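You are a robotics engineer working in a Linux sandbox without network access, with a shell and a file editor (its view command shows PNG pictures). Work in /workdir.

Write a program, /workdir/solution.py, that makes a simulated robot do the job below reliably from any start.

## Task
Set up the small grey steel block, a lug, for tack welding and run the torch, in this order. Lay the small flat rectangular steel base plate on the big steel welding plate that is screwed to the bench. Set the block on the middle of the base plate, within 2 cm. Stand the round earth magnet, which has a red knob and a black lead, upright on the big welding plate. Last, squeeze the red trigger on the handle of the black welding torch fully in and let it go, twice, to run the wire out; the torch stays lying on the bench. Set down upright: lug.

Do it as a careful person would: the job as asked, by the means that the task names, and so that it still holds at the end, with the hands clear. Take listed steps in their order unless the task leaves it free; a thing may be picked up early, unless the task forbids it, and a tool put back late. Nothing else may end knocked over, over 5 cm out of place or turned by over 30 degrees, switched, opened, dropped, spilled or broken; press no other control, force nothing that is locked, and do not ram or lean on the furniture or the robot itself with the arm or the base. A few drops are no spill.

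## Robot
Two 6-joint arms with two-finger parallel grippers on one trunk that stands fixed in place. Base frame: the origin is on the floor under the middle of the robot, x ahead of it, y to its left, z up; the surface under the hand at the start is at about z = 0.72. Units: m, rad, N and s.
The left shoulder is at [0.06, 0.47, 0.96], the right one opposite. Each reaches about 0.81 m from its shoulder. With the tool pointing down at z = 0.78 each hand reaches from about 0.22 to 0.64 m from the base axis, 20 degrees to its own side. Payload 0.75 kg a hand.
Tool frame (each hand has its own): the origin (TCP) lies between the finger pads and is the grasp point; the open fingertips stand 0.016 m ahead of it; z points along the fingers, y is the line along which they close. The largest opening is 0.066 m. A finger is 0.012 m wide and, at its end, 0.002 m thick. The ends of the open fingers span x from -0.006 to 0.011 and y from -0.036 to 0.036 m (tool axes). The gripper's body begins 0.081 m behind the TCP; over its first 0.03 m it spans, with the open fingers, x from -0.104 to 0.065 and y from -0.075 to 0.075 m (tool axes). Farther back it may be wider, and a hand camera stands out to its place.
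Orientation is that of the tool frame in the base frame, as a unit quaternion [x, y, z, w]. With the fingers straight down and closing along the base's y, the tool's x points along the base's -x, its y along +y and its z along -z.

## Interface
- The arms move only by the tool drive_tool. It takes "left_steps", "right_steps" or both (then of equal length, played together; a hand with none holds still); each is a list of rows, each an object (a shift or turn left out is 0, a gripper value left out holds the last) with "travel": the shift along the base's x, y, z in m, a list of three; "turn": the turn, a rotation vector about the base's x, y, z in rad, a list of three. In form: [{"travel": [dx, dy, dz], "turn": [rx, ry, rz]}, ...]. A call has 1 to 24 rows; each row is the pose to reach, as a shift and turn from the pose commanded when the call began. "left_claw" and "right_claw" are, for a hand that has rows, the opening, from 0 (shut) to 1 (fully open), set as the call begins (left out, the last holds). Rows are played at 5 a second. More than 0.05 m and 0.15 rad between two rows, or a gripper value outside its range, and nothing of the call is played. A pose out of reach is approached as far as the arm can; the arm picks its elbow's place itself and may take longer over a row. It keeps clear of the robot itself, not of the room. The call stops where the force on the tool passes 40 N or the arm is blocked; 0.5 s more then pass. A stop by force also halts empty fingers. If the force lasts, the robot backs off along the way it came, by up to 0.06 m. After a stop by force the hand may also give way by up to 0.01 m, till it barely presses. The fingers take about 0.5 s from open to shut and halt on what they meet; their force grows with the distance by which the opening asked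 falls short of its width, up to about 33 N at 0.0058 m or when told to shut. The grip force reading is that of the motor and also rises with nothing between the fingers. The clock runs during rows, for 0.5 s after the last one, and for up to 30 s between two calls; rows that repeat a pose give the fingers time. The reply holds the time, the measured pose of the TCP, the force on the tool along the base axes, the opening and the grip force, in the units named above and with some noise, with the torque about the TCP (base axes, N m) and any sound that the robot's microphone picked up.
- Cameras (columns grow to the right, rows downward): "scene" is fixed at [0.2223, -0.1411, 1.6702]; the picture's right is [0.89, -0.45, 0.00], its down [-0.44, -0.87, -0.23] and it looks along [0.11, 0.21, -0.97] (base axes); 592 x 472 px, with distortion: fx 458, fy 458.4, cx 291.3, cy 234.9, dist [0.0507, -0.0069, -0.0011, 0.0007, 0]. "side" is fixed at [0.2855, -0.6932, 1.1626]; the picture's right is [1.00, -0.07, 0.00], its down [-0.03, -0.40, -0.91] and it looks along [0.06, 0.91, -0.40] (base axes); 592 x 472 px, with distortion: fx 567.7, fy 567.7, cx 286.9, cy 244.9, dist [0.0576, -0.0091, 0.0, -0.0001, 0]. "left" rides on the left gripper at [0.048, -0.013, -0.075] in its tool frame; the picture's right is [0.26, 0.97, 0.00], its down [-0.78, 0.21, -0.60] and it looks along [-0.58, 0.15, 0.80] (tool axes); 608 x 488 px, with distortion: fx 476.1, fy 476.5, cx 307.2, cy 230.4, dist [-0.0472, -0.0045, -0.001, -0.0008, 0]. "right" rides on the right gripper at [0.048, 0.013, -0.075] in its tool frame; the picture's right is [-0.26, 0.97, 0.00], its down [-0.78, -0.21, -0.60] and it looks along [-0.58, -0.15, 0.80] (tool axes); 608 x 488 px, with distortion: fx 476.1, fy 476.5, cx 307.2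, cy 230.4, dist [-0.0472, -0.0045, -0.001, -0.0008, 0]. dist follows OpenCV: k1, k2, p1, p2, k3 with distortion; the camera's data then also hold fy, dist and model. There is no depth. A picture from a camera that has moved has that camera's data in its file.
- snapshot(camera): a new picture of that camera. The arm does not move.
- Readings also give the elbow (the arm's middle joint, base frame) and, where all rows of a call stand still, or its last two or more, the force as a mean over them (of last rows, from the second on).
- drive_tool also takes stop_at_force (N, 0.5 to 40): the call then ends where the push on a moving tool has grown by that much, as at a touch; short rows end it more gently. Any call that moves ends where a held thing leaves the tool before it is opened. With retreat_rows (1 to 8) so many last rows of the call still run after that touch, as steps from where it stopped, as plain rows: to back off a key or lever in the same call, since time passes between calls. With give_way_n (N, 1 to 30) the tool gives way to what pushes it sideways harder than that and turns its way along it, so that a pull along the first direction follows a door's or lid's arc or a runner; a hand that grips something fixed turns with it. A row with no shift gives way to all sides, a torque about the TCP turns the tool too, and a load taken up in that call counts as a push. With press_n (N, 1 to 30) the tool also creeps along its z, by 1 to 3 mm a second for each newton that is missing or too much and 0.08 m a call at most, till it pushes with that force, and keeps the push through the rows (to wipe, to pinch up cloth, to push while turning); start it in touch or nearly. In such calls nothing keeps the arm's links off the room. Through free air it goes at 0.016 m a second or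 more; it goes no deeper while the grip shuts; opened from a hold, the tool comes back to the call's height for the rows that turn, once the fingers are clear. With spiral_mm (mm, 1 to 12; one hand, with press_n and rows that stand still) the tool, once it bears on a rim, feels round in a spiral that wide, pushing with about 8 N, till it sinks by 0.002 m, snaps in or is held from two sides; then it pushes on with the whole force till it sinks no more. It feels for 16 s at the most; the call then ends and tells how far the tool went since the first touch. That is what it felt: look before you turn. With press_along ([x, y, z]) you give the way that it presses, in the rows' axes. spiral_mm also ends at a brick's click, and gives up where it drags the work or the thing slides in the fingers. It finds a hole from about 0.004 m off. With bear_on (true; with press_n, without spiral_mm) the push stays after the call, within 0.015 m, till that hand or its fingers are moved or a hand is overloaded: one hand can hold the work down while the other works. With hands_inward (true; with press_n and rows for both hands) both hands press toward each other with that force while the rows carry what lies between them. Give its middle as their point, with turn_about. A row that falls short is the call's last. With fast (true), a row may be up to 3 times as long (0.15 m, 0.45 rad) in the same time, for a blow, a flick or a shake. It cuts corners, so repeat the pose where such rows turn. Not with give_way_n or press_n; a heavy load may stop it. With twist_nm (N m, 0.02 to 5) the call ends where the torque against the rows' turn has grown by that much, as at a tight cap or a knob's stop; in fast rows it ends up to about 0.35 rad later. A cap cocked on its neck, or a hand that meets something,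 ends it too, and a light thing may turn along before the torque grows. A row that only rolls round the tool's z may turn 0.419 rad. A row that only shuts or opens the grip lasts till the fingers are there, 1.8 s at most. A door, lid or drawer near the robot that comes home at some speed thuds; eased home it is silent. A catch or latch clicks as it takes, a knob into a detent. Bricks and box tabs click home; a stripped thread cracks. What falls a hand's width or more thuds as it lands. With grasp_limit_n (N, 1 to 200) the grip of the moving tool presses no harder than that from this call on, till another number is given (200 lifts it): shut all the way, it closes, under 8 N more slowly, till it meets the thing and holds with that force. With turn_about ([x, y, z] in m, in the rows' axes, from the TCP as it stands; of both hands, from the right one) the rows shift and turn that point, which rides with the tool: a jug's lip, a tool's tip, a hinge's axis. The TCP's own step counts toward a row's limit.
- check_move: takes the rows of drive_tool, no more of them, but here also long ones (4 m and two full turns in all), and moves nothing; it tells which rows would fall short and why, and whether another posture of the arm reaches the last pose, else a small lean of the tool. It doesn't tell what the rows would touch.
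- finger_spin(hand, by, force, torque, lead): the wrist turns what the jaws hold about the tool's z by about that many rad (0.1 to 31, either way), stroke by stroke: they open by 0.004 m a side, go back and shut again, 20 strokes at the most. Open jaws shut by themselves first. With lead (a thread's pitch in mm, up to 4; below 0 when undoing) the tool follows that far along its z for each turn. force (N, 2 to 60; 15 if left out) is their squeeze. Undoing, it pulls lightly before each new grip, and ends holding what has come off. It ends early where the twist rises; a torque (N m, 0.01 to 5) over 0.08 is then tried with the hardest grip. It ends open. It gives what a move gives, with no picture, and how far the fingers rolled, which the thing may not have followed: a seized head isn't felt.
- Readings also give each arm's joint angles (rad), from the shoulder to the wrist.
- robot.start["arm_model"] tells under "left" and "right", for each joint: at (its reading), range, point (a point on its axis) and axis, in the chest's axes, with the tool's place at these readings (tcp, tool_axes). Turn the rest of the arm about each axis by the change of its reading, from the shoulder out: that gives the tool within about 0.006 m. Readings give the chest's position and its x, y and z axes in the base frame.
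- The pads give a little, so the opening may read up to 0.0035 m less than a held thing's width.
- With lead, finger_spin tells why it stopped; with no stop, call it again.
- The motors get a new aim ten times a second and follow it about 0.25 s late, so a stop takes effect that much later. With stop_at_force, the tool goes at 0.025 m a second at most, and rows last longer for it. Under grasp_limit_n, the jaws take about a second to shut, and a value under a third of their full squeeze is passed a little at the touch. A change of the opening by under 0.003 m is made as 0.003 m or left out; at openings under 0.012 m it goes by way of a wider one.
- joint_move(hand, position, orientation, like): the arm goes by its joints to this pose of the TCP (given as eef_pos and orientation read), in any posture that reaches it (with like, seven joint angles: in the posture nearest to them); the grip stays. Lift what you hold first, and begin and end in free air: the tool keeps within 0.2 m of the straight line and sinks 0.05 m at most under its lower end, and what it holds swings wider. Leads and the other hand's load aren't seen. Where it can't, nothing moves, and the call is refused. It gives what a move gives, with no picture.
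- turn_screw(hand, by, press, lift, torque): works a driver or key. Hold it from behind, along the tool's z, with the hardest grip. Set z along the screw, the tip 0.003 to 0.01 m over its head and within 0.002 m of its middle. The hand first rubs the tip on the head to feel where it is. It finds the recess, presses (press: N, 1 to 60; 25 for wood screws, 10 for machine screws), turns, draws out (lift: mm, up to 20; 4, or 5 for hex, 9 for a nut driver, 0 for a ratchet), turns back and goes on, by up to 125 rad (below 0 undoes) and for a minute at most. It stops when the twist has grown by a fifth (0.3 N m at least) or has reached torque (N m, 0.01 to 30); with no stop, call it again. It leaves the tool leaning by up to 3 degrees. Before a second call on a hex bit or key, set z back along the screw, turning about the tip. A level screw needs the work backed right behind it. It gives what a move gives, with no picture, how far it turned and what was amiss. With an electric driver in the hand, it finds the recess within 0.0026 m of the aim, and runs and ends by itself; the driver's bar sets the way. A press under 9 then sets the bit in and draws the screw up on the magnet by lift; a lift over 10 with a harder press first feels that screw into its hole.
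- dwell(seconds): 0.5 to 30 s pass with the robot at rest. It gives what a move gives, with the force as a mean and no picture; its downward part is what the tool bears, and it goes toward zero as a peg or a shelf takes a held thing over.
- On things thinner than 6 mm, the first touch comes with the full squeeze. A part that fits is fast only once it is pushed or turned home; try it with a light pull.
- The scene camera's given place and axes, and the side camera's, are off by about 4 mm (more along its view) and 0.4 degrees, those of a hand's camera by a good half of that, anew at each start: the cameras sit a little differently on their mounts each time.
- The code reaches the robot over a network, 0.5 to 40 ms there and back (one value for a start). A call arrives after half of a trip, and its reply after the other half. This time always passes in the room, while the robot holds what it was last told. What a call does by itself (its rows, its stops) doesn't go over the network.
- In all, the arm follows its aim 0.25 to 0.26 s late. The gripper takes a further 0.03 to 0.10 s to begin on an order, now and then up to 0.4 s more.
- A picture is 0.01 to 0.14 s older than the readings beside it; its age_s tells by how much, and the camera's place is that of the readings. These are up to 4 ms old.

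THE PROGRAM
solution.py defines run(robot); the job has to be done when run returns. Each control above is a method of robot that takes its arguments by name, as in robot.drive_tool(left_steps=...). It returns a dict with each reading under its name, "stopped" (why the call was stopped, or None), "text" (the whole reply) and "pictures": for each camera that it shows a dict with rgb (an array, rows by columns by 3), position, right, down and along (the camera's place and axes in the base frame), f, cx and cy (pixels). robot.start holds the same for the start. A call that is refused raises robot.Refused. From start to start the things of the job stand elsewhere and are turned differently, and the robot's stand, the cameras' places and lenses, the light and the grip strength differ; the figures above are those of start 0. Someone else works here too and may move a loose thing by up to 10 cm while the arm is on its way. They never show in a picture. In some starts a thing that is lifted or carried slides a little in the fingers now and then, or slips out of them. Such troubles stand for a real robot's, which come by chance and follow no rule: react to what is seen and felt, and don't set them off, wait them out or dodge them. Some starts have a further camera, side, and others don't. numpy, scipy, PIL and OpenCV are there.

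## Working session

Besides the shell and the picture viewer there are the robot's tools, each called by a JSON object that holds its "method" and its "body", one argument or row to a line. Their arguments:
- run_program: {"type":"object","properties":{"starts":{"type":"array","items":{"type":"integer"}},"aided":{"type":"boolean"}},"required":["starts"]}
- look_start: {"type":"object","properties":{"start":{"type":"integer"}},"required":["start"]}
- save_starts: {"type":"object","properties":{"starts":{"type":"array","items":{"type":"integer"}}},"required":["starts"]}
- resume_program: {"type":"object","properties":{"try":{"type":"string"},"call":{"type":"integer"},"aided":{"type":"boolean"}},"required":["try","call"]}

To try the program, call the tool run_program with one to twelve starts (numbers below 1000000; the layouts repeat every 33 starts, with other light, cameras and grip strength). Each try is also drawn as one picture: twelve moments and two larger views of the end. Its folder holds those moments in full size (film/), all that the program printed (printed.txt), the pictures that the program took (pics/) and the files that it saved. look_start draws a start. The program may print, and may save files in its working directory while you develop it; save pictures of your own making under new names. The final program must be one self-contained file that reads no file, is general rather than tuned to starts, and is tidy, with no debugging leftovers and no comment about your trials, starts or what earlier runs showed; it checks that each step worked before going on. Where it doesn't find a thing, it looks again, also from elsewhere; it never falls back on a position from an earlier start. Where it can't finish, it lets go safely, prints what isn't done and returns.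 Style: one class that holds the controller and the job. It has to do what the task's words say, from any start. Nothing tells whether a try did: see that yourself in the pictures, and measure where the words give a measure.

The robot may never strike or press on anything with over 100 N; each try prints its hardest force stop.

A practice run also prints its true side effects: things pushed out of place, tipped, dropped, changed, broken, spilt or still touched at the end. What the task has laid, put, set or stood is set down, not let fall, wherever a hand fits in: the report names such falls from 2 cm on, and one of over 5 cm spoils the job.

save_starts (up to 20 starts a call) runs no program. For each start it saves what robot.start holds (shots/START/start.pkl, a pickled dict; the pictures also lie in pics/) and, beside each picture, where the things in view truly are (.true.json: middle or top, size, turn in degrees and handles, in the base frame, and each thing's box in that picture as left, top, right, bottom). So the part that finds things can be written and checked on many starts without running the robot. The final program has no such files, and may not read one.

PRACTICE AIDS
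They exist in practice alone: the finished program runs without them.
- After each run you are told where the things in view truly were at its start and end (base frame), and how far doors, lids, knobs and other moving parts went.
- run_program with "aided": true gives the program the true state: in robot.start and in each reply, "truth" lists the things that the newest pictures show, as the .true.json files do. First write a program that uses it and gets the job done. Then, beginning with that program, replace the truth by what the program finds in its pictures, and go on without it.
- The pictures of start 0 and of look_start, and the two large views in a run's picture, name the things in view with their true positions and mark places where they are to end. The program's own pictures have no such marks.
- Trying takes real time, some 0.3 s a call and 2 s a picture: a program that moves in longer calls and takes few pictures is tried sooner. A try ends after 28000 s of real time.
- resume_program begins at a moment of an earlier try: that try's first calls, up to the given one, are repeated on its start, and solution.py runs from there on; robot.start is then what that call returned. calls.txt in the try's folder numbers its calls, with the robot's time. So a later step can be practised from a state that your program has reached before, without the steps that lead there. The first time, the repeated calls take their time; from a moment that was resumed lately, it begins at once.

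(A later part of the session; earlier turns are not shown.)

View /workdir/view/a.png

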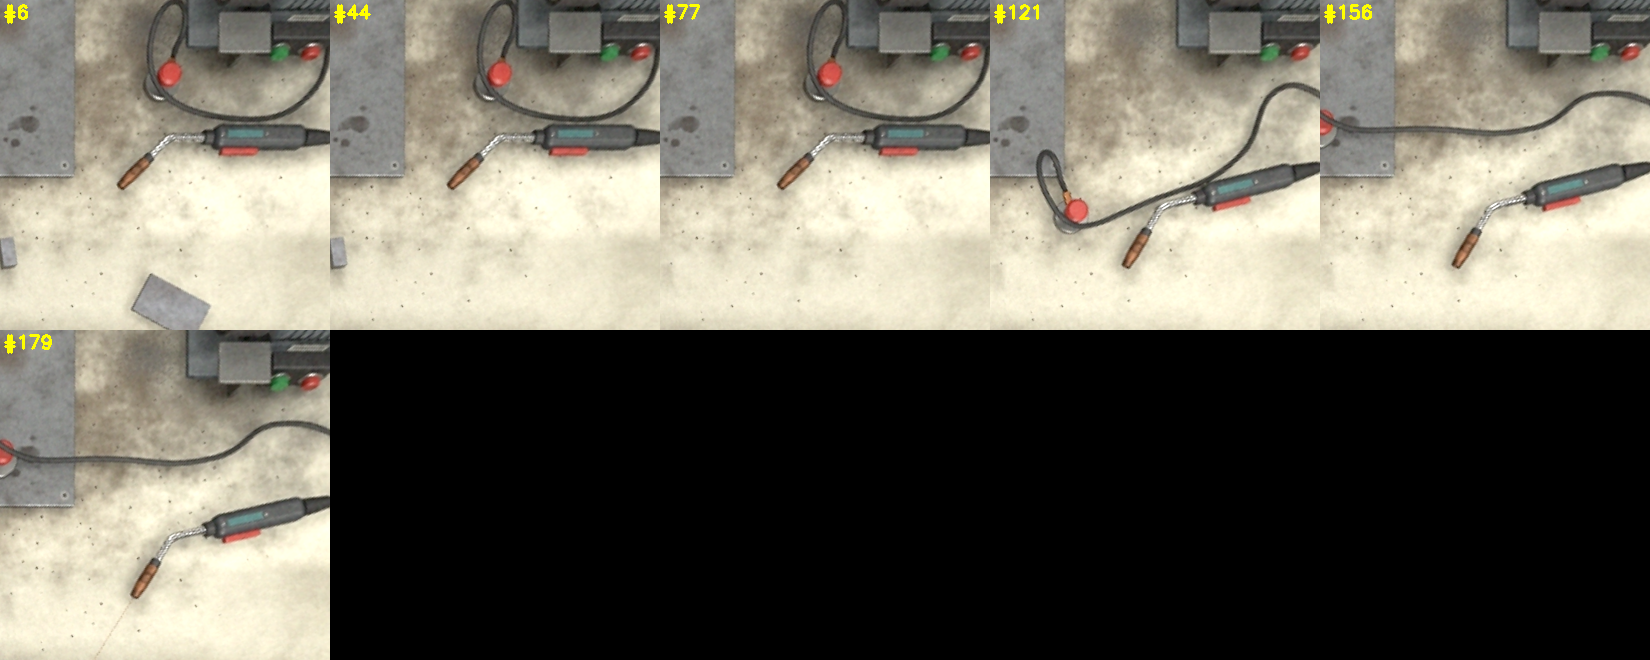

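```bash
cd /workdir/dev; wc -l p1.py p1b.py p2.py p3.py dbg0.py dbgf.py dbgm.py; cat p3.py | head -520
```

```text
  365 p1.py
   83 p1b.py
  330 p2.py
  712 p3.py
   80 dbg0.py
   32 dbgf.py
    7 dbgm.py
 1609 total


# ---------------------------------------------------------------- the job

GRIP_WIDTHS = {BASE_PLATE: (0.0555, 0.0615), MAGNET: (0.027, 0.041)}
NAMES = {TORCH_HANDLE: "torch", MAGNET: "earth magnet", BASE_PLATE: "base plate", LUG: "lug"}
STEPS = {BASE_PLATE: "laying the base plate on the welding plate",
         LUG: "setting the lug on the middle of the base plate",
         MAGNET: "standing the earth magnet on the welding plate",
         TORCH_HANDLE: "squeezing the torch's trigger twice"}
ROUNDS = 20   # of looking and acting, before the job is given up


class Setback(Exception):
    """A move or a grasp went wrong; the job lets go, looks again and tries anew."""


class Job:
    """Drives the arms, watches the bench and works through the steps."""

    def __init__(self, robot):
        self.robot, self.reading = robot, robot.start
        self.arms = {}
        for hand in HANDS:
            place, axes = self.read_pose(hand)
            view = make_view(robot.start["pictures"][hand])
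            mount = (axes.T @ (view.pos - place), axes.T @ view.rot)
            self.arms[hand] = SimpleNamespace(
                joints=joint_angles(hand, place, axes), side=np.zeros(6), lead=np.zeros(6),
                stickiness=0.044, tilt=np.eye(3), rise=0.0, drift=np.zeros(5), given_mount=mount,
                mount=mount, mount_share=0.6, parked=False, at_work=False, carrying=None)
        self.plate = None
        self.things, self.last_seen = {}, {}
        self.lug_tops, self.lug_up = [], UP   # how the lug's top looks, and where it points
        self.done = set()
        self.squeezes = self.slides = 0
        self.attempt = None   # the hand at work and the pose that it is making for
        self.failures = []    # the attempts that ended in a setback

    # ---- moving

    def read_pose(self, hand):
        return (np.array(self.reading[f"{hand}_eef_pos"]),
                Rotation.from_quat(self.reading[f"{hand}_orientation"]).as_matrix())

    def true_pose(self, hand):
        """The reading, less the errors of height and tilt that the hand's camera has shown."""
        place, axes = self.read_pose(hand)
        return place + self.arms[hand].rise * UP, self.arms[hand].tilt @ axes

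    def pose(self, hand):
        return pose_of(*self.true_pose(hand))

    def aim(self, hand):
        """The pose that the hand strives for: its own in free air, a deeper one in touch."""
        arm = self.arms[hand]
        place, axes = tool_pose(hand, arm.joints)
        return pose_of(place + arm.rise * UP, arm.tilt @ axes)

    def width(self, hand):
        return self.reading[f"{hand}_width"]

    def play(self, hand, rows, **options):
        """One call of drive_tool; the last row is repeated so that the arm comes to rest."""
        steps = [{"travel": list(map(float, travel)), "turn": list(map(float, turn))}
                 for travel, turn in rows + rows[-1:]]
        try:
            self.reading = self.robot.drive_tool(**{f"{hand}_steps": steps}, **options)
            trouble = self.reading["stopped"]
        except self.robot.Refused as refusal:
            trouble = f"was refused a move: {refusal}"
        if trouble:
            arm = self.arms[hand]
            arm.joints = joint_angles(hand, *self.read_pose(hand))
            arm.side, arm.lead, arm.at_work = np.zeros(6), np.zeros(6), True
            raise Setback(f"the {hand} hand {trouble}")

    def orders_for(self, hand, path, bend):
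        """The joint angles to order along a path, offset for sag and friction.

        A joint that rests is eased first, so that it offsets the friction of the one that moves.
        """
        arm = self.arms[hand]

        def order():
            sag, lag = soft_joints(arm.joints, arm.stickiness)
            return arm.joints - sag + arm.lead * lag

        orders = [order()]
        for target in joint_angles(hand, path[:, :3] - arm.rise * UP, arm.tilt.T @ tool_axes(path)):
            for q, alone in in_turns(arm.joints, target, bend):
                change = q - arm.joints
                arm.side = np.clip(arm.side + change / 0.002, -1, 1)
                lead = arm.side.copy()
                if alone:
                    resting = LIFT + ELBOW - alone
                    arm.lead[resting] = lead[resting] = 0.7 * arm.side[alone]
                    orders.append(order())
                arm.joints, arm.lead = q, lead
                travel, turn = np.linalg.norm(step_between(hand, orders[-1], order()), axis=1)
                count = 1 + int(max(travel / 0.045, turn / 0.14,
                                    abs(change[ELBOW]) / (0.03 * max(q[ELBOW], 0.6) ** 2)))
                orders += list(np.linspace(orders[-1], order(), count + 1)[1:])
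                orders += [order()] * bool(alone)
        return orders

    def drive(self, hand, stops, touching=False, sliding=False, stride=0.03):
        """Go through these stops, and learn the shoulder's friction from short, free moves.

        In free air the next move starts from the reading, so that errors do not add up;
        in touch it starts from the aim, so that the push stays. A slide keeps its height.
        """
        arm = self.arms[hand]
        arm.parked = False
        first, first_side = arm.joints, arm.side
        path = path_through(hand, [self.aim(hand), *stops], stride)
        orders = self.orders_for(hand, path, None if sliding else min(3 * stride, 0.05))
        for begin in range(0, len(orders) - 1, 23):
            self.play(hand, [step_between(hand, orders[begin], order)
                             for order in orders[begin + 1:begin + 24]])
        if not (touching or sliding):
            last, arm.joints = arm.joints, joint_angles(hand, *self.read_pose(hand))
            if arm.carrying is None and np.abs(last - first).max() < 0.2:
                lag = ((last - arm.joints) * (arm.side - first_side))[LIFT]
                arm.stickiness = np.clip(arm.stickiness + 0.25 * lag, 0.025, 0.06)

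    def move(self, hand, goal, within=np.inf, stride=0.02):
        """Go straight to a pose in free air, and correct until it is met within a distance."""
        places = []
        for _ in range(3):
            self.drive(hand, [goal], stride=stride)
            places.append(self.pose(hand)[:3])
            miss = np.linalg.norm(places[-1] - goal[:3])
            if miss < within:
                return
        if miss > max(0.006, np.linalg.norm(places[-1] - places[-2])):
            raise Setback(f"something is in the way of the {hand} hand")

    def travel(self, hand, goal):
        """Take the empty hand to a pose, over whatever is in the way; the other one is parked."""
        for other in HANDS:
            if other != hand:
                self.park(other)
        self.arms[hand].drift = np.zeros(5)
        self.drive(hand, best_route(hand, self.aim(hand), goal, self.obstacles()))

    def park(self, hand):
        """Fold an arm over the platform, where it hides nothing of the bench."""
        arm = self.arms[hand]
        if not arm.parked:
            arm.tilt, arm.rise = np.eye(3), 0.0
            self.drive(hand, best_route(hand, self.aim(hand), PARKED[hand], self.obstacles()))
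            arm.parked = True

    def set_fingers(self, hand, opening):
        """Open (1) or shut (0) the fingers, and give them time; returns their width."""
        self.play(hand, [(np.zeros(3), np.zeros(3))] * 3, **{f"{hand}_claw": opening})
        return self.width(hand)

    def touch_down(self, hand, goal):
        """Lower the hand to a pose, and on until something bears it or a magnet snaps on."""
        try:
            self.drive(hand, [raised(goal, 0.008)], touching=True, stride=0.008)
            for _ in range(14):
                before = self.pose(hand)[2]
                self.drive(hand, [raised(self.aim(hand), -0.005)], touching=True)
                height = self.pose(hand)[2]
                push = before - self.aim(hand)[2]
                if before - height < 0.002 and push > (0.005 if height < goal[2] + 0.01 else 0.025):
                    return
        except Setback:
            if self.pose(hand)[2] < goal[2] + 0.02:
                return
            raise
        raise Setback("nothing was there to bear the hand")

    def let_go(self, hand):
        """Ease off the push, open the fingers and draw them back."""
        arm = self.arms[hand]
        holding, arm.carrying = arm.carrying is not None, None
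        if holding:
            self.drive(hand, [raised(self.aim(hand), 0.002)], touching=True)
        self.set_fingers(hand, 1.0)
        here = self.pose(hand)
        self.move(hand, here + 0.06 * way_up(hand, here - arm.drift, self.fixtures()), stride=0.012)
        arm.at_work = False

    def put_down(self, hand):
        """Set a held thing down on the free bench below it, or at the nearer end of its way."""
        ends = self.arms[hand].carrying
        for count in range(3):
            here = self.pose(hand)
            goal = raised(here, ends[0][2] - here[2])
            room = distance_to(self.obstacles() + [extent(self.plate)], np.r_[here[:2], BENCH_Z])
            try:
                if count < 2 and room < 0.06:
                    goal = min(ends, key=lambda end: np.linalg.norm(end[:2] - here[:2]))
                    if np.linalg.norm(goal[:2] - here[:2]) > 0.02:
                        self.drive(hand, [raised(goal, max(here[2] - goal[2], 0.035))])
                self.touch_down(hand, goal)
                return
            except Setback as setback:
                print(f"Setback: {setback}.")

    def withdraw(self):
        """Set down whatever a hand still holds, take the hands off the work and park them."""
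        for hand, arm in self.arms.items():
            if arm.carrying is not None and self.width(hand) > 0.01:
                self.put_down(hand)
            if arm.at_work:
                self.let_go(hand)
        for hand in HANDS:
            self.park(hand)

    def fixtures(self):
        return [(thing_at((0, 0), 0, 0, None), PLATFORM)] + [
            (self.plate, box) for box in FIXTURES if self.plate is not None]

    def obstacles(self, without=None):
        boxes = self.fixtures()
        for kind, thing in self.things.items():
            if kind != without:
                boxes += [(thing, box) for box in TORCH] if kind == TORCH_HANDLE else [extent(thing)]
        return boxes

    def room(self, kind, gap):
        """What a grasp of this thing has to keep clear of; the big plate's rim counts mildly."""
        rim = thing_at(self.plate.foot, BENCH_Z - 0.006, self.plate.yaw, WELDING_PLATE)
        return SimpleNamespace(obstacles=self.obstacles(kind) + [extent(rim)], gap=gap,
                               failures=self.failures)

    # ---- looking

    def look(self, camera):
        """A new view; a hand's camera is placed by where it sees its own fingertips."""
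        view = make_view(self.robot.snapshot(camera=camera)["pictures"][camera])
        if camera not in HANDS:
            return view
        arm, shut = self.arms[camera], (OPENING - self.width(camera)) / 2
        if shut < 0.0005:
            view.pos, view.rot = arm.given_mount
            fingers = [("dark", FINGER_OUTLINE * [1, side, 1]) for side in (-1, 1)]
            change, share = fit_camera(view, fingers, view.pos, np.repeat([0.003, 0.004], 3),
                                       (32, 16, 8, 4, 2.5), closed=False)
            if share > arm.mount_share:
                fitted = moved_view(view, view.pos, change)
                arm.mount, arm.mount_share = (fitted.pos, fitted.rot), share
        view.pos, view.rot = arm.mount
        for side in (-1, 1):
            hide(view, (np.vstack([FINGER_OUTLINE, FINGER_ROOT]) - [0, shut, 0]) * [1, side, 1], 5)
        place, axes = self.true_pose(camera)
        view.pos, view.rot = place + axes @ view.pos, axes @ view.rot
        return view

    def sight(self, hand, thing, radius):
        """Find a thing again with the hand's camera, and learn how far off the hand's reading is.

        Returns the thing in that hand's own reckoning, or None.
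        """
        arm, view, pivot = self.arms[hand], self.look(hand), self.true_pose(hand)[0]
        seen = closer_look(view, thing, pivot, radius)
        if seen is None:
            return None
        thing, turn, rise = seen
        arm.tilt, arm.rise = turn @ arm.tilt, arm.rise + rise
        if thing.size == LUG:
            error = np.r_[rise * UP, Rotation.from_matrix(turn).as_rotvec()]
            self.note_top(mottling(moved_view(view, pivot, error), thing))
        return thing

    def note_top(self, pattern):
        """Learn the lug's top from the first looks, to tell it from its underside after a fall."""
        if len(self.lug_tops) < 2:
            self.lug_tops.append(pattern)
        likeness = max(top @ way for top in self.lug_tops for way in (pattern, pattern[::-1]))
        in_doubt = self.failures or self.lug_up[2] < 0.9
        self.lug_up = -UP if in_doubt and likeness < 0.4 else UP

    def expect(self, hand, thing, radius):
        """The same, for a thing that has to be there, and as it was.

        The arm's drift keeps count of how far its reckoning lies from that of the plan.
        """
        seen = self.sight(hand, thing, radius)
        if seen is None or seen.size != thing.size or abs(wrap(seen.yaw - thing.yaw)) > 0.5:
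            raise Setback("the hand does not see the thing as it was")
        self.arms[hand].drift[:3] += seen.foot - thing.foot
        return seen

    def visits(self, spot, distance, count):
        """Hold a hand's camera over a spot, each time from another side; yields that hand."""
        poses = np.stack(np.broadcast_arrays(*spot, YAWS[:, None], LEANS), -1)
        poses = backed(poses, distance, 0.4 * distance)
        costs = np.array([awkwardness(hand, poses, self.obstacles()) + 3 * (LEANS + 0.2) ** 2
                          + np.abs(joint_angles(hand, poses[..., :3], tool_axes(poses))
                                   - arm.joints).sum(-1) / 20 for hand, arm in self.arms.items()])
        costs += 0.4 * np.sin(YAWS * len(self.failures))[:, None]   # new sides after a setback
        for _ in range(count if np.isfinite(costs.min()) else 0):
            hand, yaw, lean = np.unravel_index(costs.argmin(), costs.shape)
            costs += 2 * np.maximum(np.cos(YAWS - YAWS[yaw]), 0)[:, None]
            self.travel(HANDS[hand], poses[yaw, lean])
            yield HANDS[hand]

    def inspect(self, thing):
        """A thing as a hand sees it from close by, or None if it is not there.

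        A lug by the base plate is measured from that plate, which cancels the hand's own error.
        """
        base, found = self.things.get(BASE_PLATE), None
        beside = shows_by_lines(thing) and np.linalg.norm(thing.foot - base.foot) < 0.11
        for hand in self.visits(thing.foot, 0.115, 2):
            mark = self.sight(hand, base, 0.04) if beside else None
            error = mark.foot - base.foot if mark else np.zeros(3)
            guess = thing_at(thing.foot + error, thing.foot[2], thing.yaw, thing.size)
            seen = self.sight(hand, guess, 0.07)
            if seen and (not shows_by_lines(seen) or lies_over(self.plate, seen.foot, 0.008)):
                found = seen
                found.foot -= error
                if mark or not beside:
                    break
        if found and beside:
            found.foot[2] = PLATE_Z + lies_over(base, found.foot) * BASE_PLATE[2]
        return found

    def identify(self, kind, view, spot=None):
        """The likeliest place of a thing in a fixed camera's view, or in a hand's view of a spot."""
        known = self.obstacles()
        if kind in (BASE_PLATE, LUG):
            for frame, box in known:
                hide(view, to_base(frame, corners(*box)), 2 if spot is None else 25)
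        centre, radius = ((0.42, 0), 0.55) if spot is None else (spot, 0.25)
        levels = (BENCH_Z,) if kind == LUG else (BENCH_Z, PLATE_Z)
        sizes = LUGS if kind == LUG and self.failures else (kind,)
        doubted = [pose[:2] for _, pose in self.failures if spot is None]
        found = []
        for size, level in itertools.product(sizes, levels):
            for score, thing in find_things(view, size, level, centre, radius):
                if (lies_over(self.plate, thing.foot) == on_steel(thing)
                        and thing.foot[0] > PLATFORM[0][1]
                        and distance_to(known, thing.foot + 0.02 * UP) > 0.005):
                    doubts = sum(np.linalg.norm(xy - thing.foot[:2]) < 0.02 for xy in doubted)
                    found.append((score - 0.1 * (size != kind) - 0.05 * min(doubts, 2), thing))
        return likeliest(found, 0.58 if kind == BASE_PLATE else 0.5)

    def fixed_view(self, camera):
        view = self.look(camera)
        hide(view, corners(*PLATFORM), 2)
        return view

    def further_views(self, near):
        """The side camera's view, then the hands' from over the bench, each with its spot."""
        if "side" in self.robot.start["pictures"]:
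            yield self.fixed_view("side"), None
        for spot in nearest_first(LOOKOUTS, near):
            for hand in self.visits(spot, 0.28, 1):
                yield self.look(hand), spot

    def guesses(self, kind):
        """Places at which to look for a thing that the scene camera does not show."""
        last = self.last_seen.get(kind)
        near = last.foot if last else MIDDLE
        elsewhere = (self.identify(kind, view, spot) for view, spot in self.further_views(near))
        on_plate = []
        if kind == LUG:
            spots = np.vstack([self.things[BASE_PLATE].foot, to_base(self.plate, PLATE_SPOTS)])
            on_plate = [thing_at(spot, PLATE_Z, 0, LUG) for spot in nearest_first(spots, near)
                        if lies_over(self.plate, spot)]
        return itertools.chain(*(([last], on_plate, elsewhere) if last else (elsewhere, on_plate)))

    def locate(self, kind, scene):
        """Find a thing. The scene camera's word will do, save for a lug that has been handled."""
        thing, last = self.identify(kind, scene), self.last_seen.get(kind)
        if thing and not (kind == LUG and (self.failures or last and on_steel(last))):
            return thing
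        for guess in filter(None, itertools.chain([thing], self.guesses(kind))):
            thing = self.inspect(guess)
            if thing:
                return thing
        raise Setback(f"the {NAMES[kind]} is nowhere to be seen")

    def survey(self):
        """Find the welding plate, once, and all things anew."""
        scene = self.fixed_view("scene")
        if self.plate is None:
            views = itertools.chain([(scene, None)], self.further_views(MIDDLE))
            self.plate = next(filter(None, (find_welding_plate(view) for view, _ in views)), None)
        if self.plate is None:
            raise Setback("the welding plate is nowhere to be seen")
        self.last_seen.update(self.things)
        self.things = {}
        for kind in NAMES:
            self.things[kind] = self.locate(kind, scene)

    # ---- handling

    def approach(self, hand, thing, turn, lean, shift=np.zeros(3)):
        """Bring the open fingers just over a thing, by sight; returns the pose on it."""
        def grasp():
            return grasp_pose(thing.size, to_base(thing, shift), thing.yaw + turn, lean)

        self.attempt = hand, grasp()
        self.travel(hand, backed(grasp(), 0.085, 0.025))
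        thing = self.expect(hand, thing, 0.045)
        clear = 0.016 if thing.size == BASE_PLATE else 0.03
        self.arms[hand].at_work = True
        self.move(hand, backed(grasp(), clear + 0.012))
        for _ in range(4):
            thing = self.expect(hand, thing, 0.0)
            self.move(hand, backed(grasp(), clear), 0.003, stride=0.008)
            miss = (self.pose(hand) - grasp())[:3] @ tool_axes(grasp())
            if abs(miss[1]) < (0.0008 if thing.size == BASE_PLATE else 0.002):
                break
        return grasp()

    def approach_knob(self, hand, thing, turn, lean):
        """The same for the magnet, from above: a hand that met its stiff lead would shove it off.

        Close by, the lead may hide the knob; then the look before has to do.
        """
        def grasp():
            return grasp_pose(MAGNET, thing.foot, thing.yaw + turn, lean)

        self.attempt = hand, grasp()
        way = way_up(hand, grasp(), self.fixtures())
        self.travel(hand, vantage(hand, grasp(), self.obstacles()))
        thing = self.expect(hand, thing, 0.045)
        self.arms[hand].at_work = True
        self.move(hand, grasp() + 0.06 * way, 0.008)
        for height in (0.022, 0.006):
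            self.move(hand, grasp() + height * way, 0.005, stride=0.008)
            thing = self.sight(hand, thing, 0.0) or thing
        return grasp()

    def straddle(self, hand, grasp):
        """Lower the fingertips to the bench on both sides of the base plate, which barely fits."""
        aim, across = grasp, np.r_[tool_axes(grasp)[:, 1], 0, 0]
        for _ in range(3):
            self.drive(hand, [raised(aim, -0.003)], touching=True, stride=0.006)
            miss = self.pose(hand) - grasp
            if miss[2] < 0.007:
                return
            aim = aim - 0.5 * (miss @ across) * across
            self.move(hand, backed(aim, 0.016), 0.003, stride=0.008)
        raise Setback("a fingertip keeps landing on the base plate")

    def pick(self, hand, thing, turn, lean):
        """Take hold of a thing and check the grip by its width; returns the hand's pose."""
        approach = self.approach_knob if thing.size == MAGNET else self.approach
        grasp = approach(hand, thing, turn, lean)
        if thing.size == BASE_PLATE:
            self.straddle(hand, grasp)
        else:
            self.move(hand, grasp, 0.0035, stride=0.005)
        across = thing.size[1] if abs(np.cos(turn)) > 0.7 else thing.size[0]
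        least, most = GRIP_WIDTHS.get(thing.size, (across - 0.0045, across + 0.002))
        if not least < self.set_fingers(hand, 0.0) < most:
            raise Setback(f"the fingers shut to {self.width(hand)} m")
        return self.pose(hand)

    def take_bearings(self, hand, place):
        """Look at the base plate from over the pose in which the lug is to be set on it.

        Returns that pose in the hand's own reckoning, with the hand's tilt and rise there.
        """
        arm, base = self.arms[hand], self.things[BASE_PLATE]
        self.attempt = hand, place
        self.travel(hand, vantage(hand, place, self.obstacles()))
        seen = self.expect(hand, base, 0.04)
        return place + np.r_[seen.foot - base.foot, 0, 0], arm.tilt, arm.rise

    def transfer(self, kind, plan):
        """Take a thing, carry it low and set it down as planned."""
        thing, goal, hand, arm = self.things[kind], plan.goal, plan.hand, self.arms[plan.hand]
        start = grasp_pose(thing.size, thing.foot, thing.yaw + plan.turn, plan.lean)
        end = place = grasp_pose(goal.size, goal.foot, goal.yaw + plan.turn, plan.last_lean)
        underside = to_base(thing, top_face(thing.size) * [1, 1, 0])
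        load = np.c_[(underside - start[:3]) @ tool_axes(start), np.zeros(4)]
        obstacles = higher_than(max(thing.foot[2], goal.foot[2]), self.obstacles(kind))
        up, across, _ = best_route(hand, start, end, obstacles, load)
        bearings = self.take_bearings(hand, end) if kind == LUG and on_steel(goal) else None

        taken = self.pick(hand, thing, plan.turn, plan.lean)
        arm.carrying, self.attempt = [taken], (hand, start)
        lost = min(self.width(hand), 0.032 if kind == MAGNET else 1) - 0.005
        if kind == MAGNET and not self.bears_weight(hand):
            self.draw_in(hand, taken)
            return
        self.move(hand, taken + up - start, 0.008, stride=0.01)
        if bearings:
            place, arm.tilt, arm.rise = bearings
        arm.carrying, self.attempt = [taken, place], (hand, end)
        if self.width(hand) > lost:
            self.drive(hand, [raised(place, across[2] - end[2])], stride=0.02)
            self.move(hand, raised(place, 0.026), 0.012 if kind == MAGNET else 0.005)
        if self.width(hand) < lost:
            raise Setback(f"the {NAMES[kind]} has slipped from the fingers")
        self.touch_down(hand, place)
        self.things[kind] = goal
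        if kind == LUG:
            self.lug_up = tool_axes(end) @ tool_axes(start).T @ self.lug_up
        self.let_go(hand)

    def bears_weight(self, hand):
        """Try to lift what the hand holds; at full stretch the arm may be too weak for it."""
        arm, taken = self.arms[hand], self.pose(hand)
        with contextlib.suppress(Setback):
            self.drive(hand, [raised(taken, 0.028)], touching=True, stride=0.01)
        if self.pose(hand)[2] < taken[2] + 0.004:
            return False
        arm.joints = joint_angles(hand, *self.read_pose(hand))
        return True

    def end_slide(self, hand):
        """Ease off the pull on a thing that has been slid, and let go."""
        self.drive(hand, [self.pose(hand)], sliding=True)
        self.arms[hand].carrying = None
        self.let_go(hand)

    def draw_in(self, hand, taken):
        """Slide the magnet over free bench toward the shoulder, to lift it from there."""
```

```bash
cd /workdir/dev; sed -n 520,720p p3.py; cat dbg0.py dbgf.py
```

```text
        """Slide the magnet over free bench toward the shoulder, to lift it from there."""
        foot, shoulder = self.things[MAGNET].foot, SHOULDER[hand]
        shifts = circles((0.02, 0), (0.04, 0), (0.06, 0))
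        ways = foot + np.linspace(0.5, 1, 3)[:, None, None] * shifts
        gaps = distance_to(self.obstacles(MAGNET) + [extent(self.plate)], ways).min(0)
        costs = np.linalg.norm(foot + shifts - shoulder, axis=1) + 5 * np.maximum(0.035 - gaps, 0)
        self.drive(hand, [taken, taken + np.r_[shifts[costs.argmin()], 0, 0]],
                   sliding=True, stride=0.004)
        self.end_slide(hand)

    def slide_magnet(self, room):
        """Slide the magnet in from the welding plate's rim, where it clings too hard to be lifted.

        Only the waist has the strength to spare, so the way is an arc round the shoulder.
        """
        thing, options = self.things[MAGNET], []
        for hand, swing in itertools.product(HANDS, np.linspace(-0.11, 0.11, 12)):
            offset = thing.foot - SHOULDER[hand]
            turns = np.arctan2(offset[1], offset[0]) + YAWS[::18] - thing.yaw
            end = SHOULDER[hand] + about(2, swing) @ offset
            costs = (grasp_costs(hand, MAGNET, thing.foot, thing.yaw + turns, room)[0]
                     + grasp_costs(hand, MAGNET, end, thing.yaw + turns + swing, room)[0]
                     + 600 * np.maximum(self.overhang(end) + 0.015, 0).sum() + 10 * abs(swing))
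            turn, lean = np.unravel_index(costs.argmin(), costs.shape)
            if distance_to(higher_than(PLATE_Z, room.obstacles), end) > 0.035:
                options.append((costs.min(), hand, swing, turns[turn], LEANS[lean]))
        cost, hand, swing, turn, lean = min(options, default=[np.inf] * 5)
        if np.isinf(cost):
            return False
        self.slides += 1
        taken = self.pick(hand, thing, turn, lean)
        goal = swung(hand, taken, swing)
        for angle in np.arange(0.04, abs(swing) + 0.16, 0.02) * np.sign(swing):
            self.drive(hand, [swung(hand, taken, angle)], sliding=True, stride=0.006)
            if (self.pose(hand) - goal)[:2] @ (goal - taken)[:2] > 0:
                break
        self.end_slide(hand)
        return True

    def drag(self, feet, prices, limit, room):
        """Slide the base plate, with the fingertips on its top, to the best of these feet.

        This is for when taking hold of it where it lies would cost much more, namely `limit`.
        """
        thing = self.things[BASE_PLATE]
        gaps = distance_to(higher_than(thing.foot[2], room.obstacles),
                           np.linspace(thing.foot, feet, 5)[1:])
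        prices = (np.minimum(prices[:, round(thing.yaw / YAWS[1]) % len(YAWS)], 20)
                  + 30 * np.linalg.norm(feet - thing.foot, axis=1)
                  + 200 * np.maximum(0.045 - gaps, 0).sum(0))
        shift = feet[prices.argmin()] - thing.foot
        ends = thing.foot + BASE_PLATE[2] * UP + [0 * shift, shift]
        costs = np.array([grasp_costs(hand, BASE_PLATE, ends, YAWS, room).sum(0) for hand in HANDS])
        if np.isinf(costs.min()) or prices.min() + 5 > limit:
            return False
        hand, yaw, lean = np.unravel_index(costs.argmin(), costs.shape)
        hand, yaw, lean = HANDS[hand], YAWS[yaw], LEANS[lean]
        press = grasp_pose(BASE_PLATE, ends[0], yaw, lean)
        self.attempt = hand, press
        self.travel(hand, backed(press, 0.075, 0.02))
        thing = self.expect(hand, thing, 0.04)
        press = grasp_pose(BASE_PLATE, thing.foot + BASE_PLATE[2] * UP, yaw, lean)
        self.arms[hand].at_work = True
        self.move(hand, backed(press, 0.025))
        self.expect(hand, thing, 0.0)
        self.set_fingers(hand, 0.35)
        self.touch_down(hand, press)
        pushed = raised(self.aim(hand), -0.006)
        self.drive(hand, [pushed, pushed + np.r_[shift, 0, 0]], sliding=True, stride=0.008)
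        self.move(hand, raised(self.pose(hand), 0.03))
        self.let_go(hand)
        return True

    # ---- the steps

    def stages(self, kind):
        """The free places on the bench from which a thing may be taken on, and their costs."""
        thing = self.things[kind]
        free = distance_to(self.obstacles(kind) + [extent(self.plate)], STAGES) - thing.size[0] / 2
        stages, free = STAGES[free > 0.02], free[free > 0.02]
        costs = (1.5 + 2 * np.linalg.norm(stages - thing.foot, axis=1)
                 + 40 * np.maximum(0.045 - free, 0))
        if kind == MAGNET:   # on this side of the torch, its lead would sweep the torch along
            beyond = -to_local(self.things[TORCH_HANDLE], stages)[:, 1]
            costs += 50 * np.maximum(beyond, 0)
        return stages, costs

    def goals(self, kind):
        """The feet at which a thing may be set down, and how unwelcome each is."""
        if kind == LUG:
            return to_base(self.things[BASE_PLATE], [[0, 0, BASE_PLATE[2]]]), np.zeros(1)
        if kind == BASE_PLATE:
            spots = corners(np.linspace(-0.11, 0.04, 6), np.linspace(-0.07, 0.05, 5), (0.012,))
            prices = 4 * np.abs(spots[:, 0] + 0.08) + 3 * spots[:, 1]
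        else:
            spots = corners(np.linspace(-0.09, 0.12, 8), np.linspace(-0.1, 0.08, 7), (0.012,))
            prices = 4 * (0.12 - spots[:, 0]) + 3 * (spots[:, 0] < 0.02)
        feet = to_base(self.plate, spots)
        if on_steel(self.things[kind]):
            prices = 20 * np.linalg.norm(feet - self.things[kind].foot, axis=1)
        free = distance_to(self.obstacles(kind), feet) > 0.07
        return feet[free], prices[free]

    def bring(self, kind, room):
        """Move a thing to its place, or to a stage on the bench from which it can get there."""
        thing = self.things[kind]
        if kind == MAGNET and on_steel(thing):
            return self.slide_magnet(room)
        tip = tipping(thing, self.lug_up) if kind == LUG else None
        feet, prices = self.stages(kind) if tip else self.goals(kind)
        prices = np.tile(prices[:, None], len(YAWS))
        plan = best_transfer(thing, feet, prices, room, tip)
        if plan.cost > 3:
            stages, detour = self.stages(kind)
            onward = onward_costs(thing.size, stages, feet, prices, room, tip) + detour[:, None]
            plan = min(plan, best_transfer(thing, stages, onward, room), key=lambda p: p.cost)
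            if not on_steel(thing):
                feet, prices = stages, onward
            if kind == BASE_PLATE and self.drag(feet, prices, plan.cost, room):
                return True
        if np.isinf(plan.cost):
            return False
        self.transfer(kind, plan)
        return True

    def run_wire(self, room):
        """Squeeze the trigger against the handle until it has been fully in twice."""
        torch = self.things[TORCH_HANDLE]
        shifts = corners((0, -0.015, 0.015), (0, -0.007), (0,))
        costs = np.array([grasp_costs(hand, TORCH_HANDLE, to_base(torch, shifts),
                                      torch.yaw + YAWS[::18], room) for hand in HANDS])
        costs += 30 * np.abs(shifts).sum(1)[:, None, None]
        if np.isinf(costs.min()):
            return False
        hand, shift, turn, lean = np.unravel_index(costs.argmin(), costs.shape)
        hand = HANDS[hand]
        self.move(hand, self.approach(hand, torch, turn * np.pi, LEANS[lean], shifts[shift]),
                  0.002, stride=0.008)
        while self.squeezes < 2:
            width = self.set_fingers(hand, 0.0)
            if "click" not in str(self.reading.get("heard")) and not 0.031 < width < 0.0395:
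                raise Setback(f"the trigger did not go in; the fingers shut to {width} m")
            self.squeezes += 1
            self.set_fingers(hand, 1.0)
        self.let_go(hand)
        return True

    def do_step(self, kind):
        """Work on a step with as wide a gap to the obstacles as lets a hand get at the thing."""
        for gap in GAPS:
            room = self.room(kind, gap)
            if self.run_wire(room) if kind == TORCH_HANDLE else self.bring(kind, room):
                return
        raise Setback(f"no hand can get at the {NAMES[kind]}")

    def overhang(self, foot):
        """How far a foot lies outside the inner part of the welding plate, along and across it."""
        return np.abs(to_local(self.plate, foot)[:2] + 0.01) - [0.15, 0.11]

    def is_done(self, kind):
        """Whether this thing's step holds; one that held before is judged less strictly."""
        thing, slack = self.things[kind], 0.007 * (kind in self.done)
        if kind == TORCH_HANDLE:
            return self.squeezes >= 2
        if kind == LUG:
            off_middle = np.linalg.norm((thing.foot - self.things[BASE_PLATE].foot)[:2])
            upright = tipping(thing, self.lug_up) is None
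            return upright and on_steel(thing) and off_middle < 0.012 + slack
        if kind == MAGNET and self.slides >= 4:   # it will not go farther in
            return on_steel(thing)
        return self.overhang(thing.foot).max() < slack

    def work(self):
        """Look, do the first step that does not hold yet, and so on until all of them hold."""
        for count in range(ROUNDS + 3):
            try:
                self.withdraw()
                if len(self.done) == len(STEPS) or count >= ROUNDS:
                    break
                self.attempt = None
                self.survey()
                self.done = {kind for kind in STEPS if self.is_done(kind)}
                if len(self.done) < len(STEPS):
                    self.do_step(next(kind for kind in STEPS if kind not in self.done))
            except Setback as setback:
                print(f"Setback: {setback}.")
                self.failures.append(self.attempt or (None, np.zeros(5)))
        left = [step for kind, step in STEPS.items() if kind not in self.done]
        print(f"Not done: {'; '.join(left)}." if left else "The job is done.")


def run(robot):
    Job(robot).work()


import pickle, time, traceback, builtins
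TR=open('trace.txt','w')
def print(*a,**k):
    builtins.print(*a,file=TR,flush=True)
    if not str(a[0]).startswith(('  ','SURVEY','PLAN','Setback','DRAG')): builtins.print(*[str(x)[-300:] for x in a])
np.set_printoptions(suppress=True, precision=1, linewidth=200)
LOG=[]; JL=[]
TN={BASE_PLATE:'steel base plate',LUG:'steel lug',MAGNET:'earth magnet',TORCH_HANDLE:'torch trigger'}
def fmt(t): return f'({t.foot[0]*1000:.1f},{t.foot[1]*1000:.1f},{t.foot[2]*1000:.0f}) {np.degrees(t.yaw):.1f}'
def fp(p): return f'({p[0]*1000:.1f},{p[1]*1000:.1f},{p[2]*1000:.1f}) {np.degrees(p[3]):.1f} {np.degrees(p[4]):.1f}'
def pack(view): return SimpleNamespace(**{**vars(view),'rgb':view.rgb.astype(np.uint8),'usable':view.usable.copy()})
class Spy:
    def __init__(s,robot): s.r=robot; s.start=robot.start if 'left' in (robot.start.get('pictures') or {}) and 'right' in robot.start['pictures'] else dict(robot.start,pictures={c:robot.snapshot(camera=c)['pictures'][c] for c in ('left','right','scene')}); s.Refused=robot.Refused; s.T={}; s.n=0; s.up(robot.start)
    def up(s,r):
        t=r.get('truth')
        if t:
            for x in (t['things'] if isinstance(t,dict) else t): s.T[x['name']]=x
        return r
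    def __getattr__(s,k):
        def f(**kw):
            s.n+=1
            return s.up(getattr(s.r,k)(**kw))
        return f
_fit=fit_thing
def fit_thing(view,thing,pivot,spread,reaches,*a,**k):
    r=_fit(view,thing,pivot,spread,reaches,*a,**k); LAST['fit']=r
    return r
LAST={}
class Dbg(Job):
    def truth(self,kind):
        t=self.robot.T[TN[kind]]; c=np.array(t['centre'])
        if kind==TORCH_HANDLE:
            y=np.arctan2(t['axis'][1],t['axis'][0])-np.pi/2
            return thing_at(c+about(2,y)@[0,.016,0],BENCH_Z,y,kind)
        return thing_at(c,t['foot_top_z'][0],np.radians(t['yaw']),kind)
    def drive(self,hand,stops,**k):
        a=self.arms[hand]
        try: super().drive(hand,stops,**k)
        finally:
            e=self.pose(hand)-stops[-1]
            print(f"  #{self.robot.n} t{self.reading['clock']} {hand[0]} to {fp(stops[-1])} err {e[:3]*1000} {np.degrees(wrap(e[3:]))} F{np.round(self.reading[hand+'_contact_force'])} w{self.width(hand)*1000:.1f}",'touch' if k.get('touching') else round(a.stickiness*1000))
    def set_fingers(self,hand,o,*a,**k):
        w=super().set_fingers(hand,o,*a,**k); print(f"  #{self.robot.n} fingers {o} w {w*1000:.1f} grip {self.reading[hand+'_grip_force']} at {fp(self.pose(hand))}",self.reading.get('heard')); return w
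    def look(self,camera):
        v=super().look(camera)
        LOG.append(dict(n=self.robot.n,cam=camera,view=pack(v),T=dict(self.robot.T),things=dict(self.things),plate=self.plate,pose=self.true_pose(camera) if camera in HANDS else None))
        return v
    def sight(self,hand,thing,radius):
        LAST['fit']=None; r=super().sight(hand,thing,radius)
        LOG[-1].update(thing=thing,radius=radius); f=LAST['fit']; a=self.arms[hand]
        print(f"  #{self.robot.n} sight {thing.size} {fmt(thing)} ->",r and f"{fmt(r)} {r.size if r.size!=thing.size else ''}",f and f"share {f[3]:.2f}",f"tilt {np.degrees(Rotation.from_matrix(a.tilt).as_rotvec())} rise {a.rise*1000:.1f} mount {a.mount_share:.2f}")
        return r
    def identify(self,kind,view,spot=None):
        r=super().identify(kind,view,spot); c=sorted(LAST['found'],key=lambda x:-x[0])
        b=[x for x in c if np.linalg.norm(x[1].foot-c[0][1].foot)>.03]
        print(f"SURVEY #{self.robot.n} {TN[kind]} {'' if spot is None else spot[:2]*1000}",r and fmt(r),f"{c[0][0] if c else 0:.2f}/{b[0][0] if b else 0:.2f}",b and fmt(b[0][1]))
        return r
    def inspect(self,t):
        r=super().inspect(t); b=self.things.get(BASE_PLATE); print('SURVEY inspect',fmt(t),r and (fmt(r),r.size,b and to_local(b,r.foot)[:2]*1000)); return r
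    def transfer(self,kind,plan):
        print(f"PLAN {TN[kind]} {plan.hand} cost {plan.cost:.1f} turn {np.degrees(plan.turn):.0f} lean {np.degrees(plan.lean):.0f} goal {fmt(plan.goal)}")
        super().transfer(kind,plan)
    def note_top(self,p):
        super().note_top(p); print('  top',round(max(t@w for t in self.lug_tops for w in (p,p[::-1])),2),self.lug_up)
    def drag(self,*a):
        r=super().drag(*a); print('DRAG',r); return r
    def draw_in(self,*a):
        print('PLAN draw in'); super().draw_in(*a)
    def slide_magnet(self,*a):
        print('PLAN slide magnet'); return super().slide_magnet(*a)
_lik=likeliest
def likeliest(found,least):
    LAST['found']=found; return _lik(found,least)
def run(robot):
    t0=time.time(); J=Dbg(Spy(robot))
    try: J.work()
    except Exception: print(traceback.format_exc())
    pickle.dump(LOG,open('log.pkl','wb')); print('real',round(time.time()-t0),'calls',J.robot.n,'clock',J.reading['clock'])


CASES={(0.308,0.267):(0,'bench'),(0.345,0.262):(1,'bench'),(0.427,0.219):(0,'W'),(0.249,0.191):(1,'W'),(0.417,-0.1):(0,'base'),(0.294,0.232):(1,'base')}
def topple(J):
    J.withdraw(); J.survey()
    k,where=CASES[min(CASES,key=lambda c:np.linalg.norm(J.things[LUG].foot[:2]-c))]
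    for _ in range(8):
        try:
            J.withdraw(); J.survey()
            if not J.is_done(BASE_PLATE): J.do_step(BASE_PLATE); continue
            lug,base=J.things[LUG],J.things[BASE_PLATE]; room=J.room(LUG,.004)
            foot={'bench':lug.foot,'W':to_base(J.plate,np.array([to_local(J.plate,base.foot)[0]+.1,-.08,.012])),'base':base.foot+[0.005,0.01,.008]}[where]
            best=None
            for hand in HANDS:
                for turn in ((9,27) if k==0 else (0,18)):
                    for a,b in ((0,-1),(-1,0)):
                        c0=grasp_costs(hand,LUG,lug.foot,np.array([lug.yaw+YAWS[turn]]),room)[0,0,a]
                        c1=grasp_costs(hand,LUG_FALLEN[k],foot,YAWS,room)[0,:,b]+.2*np.abs(wrap(YAWS-lug.yaw-YAWS[turn]))
                        if best is None or c0+c1.min()<best.cost:
                            best=SimpleNamespace(cost=c0+c1.min(),hand=hand,goal=thing_at(foot,foot[2],YAWS[c1.argmin()]-YAWS[turn],LUG_FALLEN[k]),turn=YAWS[turn],lean=LEANS[a],last_lean=LEANS[b])
            print('TOPPLE',k,where)
            J.transfer(LUG,best); J.things[LUG]=thing_at(foot,foot[2],best.goal.yaw,LUG); J.failures.append((best.hand,np.zeros(5))); J.withdraw(); print('TOPPLED at call',J.robot.n)
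            return
        except Setback as s: print('Setback',s); J.failures.append((None,np.zeros(5)))
def run(robot):
    t0=time.time(); J=Dbg(Spy(robot))
    try:
        topple(J)
        for k in (MAGNET,TORCH_HANDLE): del STEPS[k]
        J.work()
    except Exception: print(traceback.format_exc())
    pickle.dump(LOG,open('log.pkl','wb')); print('real',round(time.time()-t0),'calls',J.robot.n,'clock',J.reading['clock'])
```

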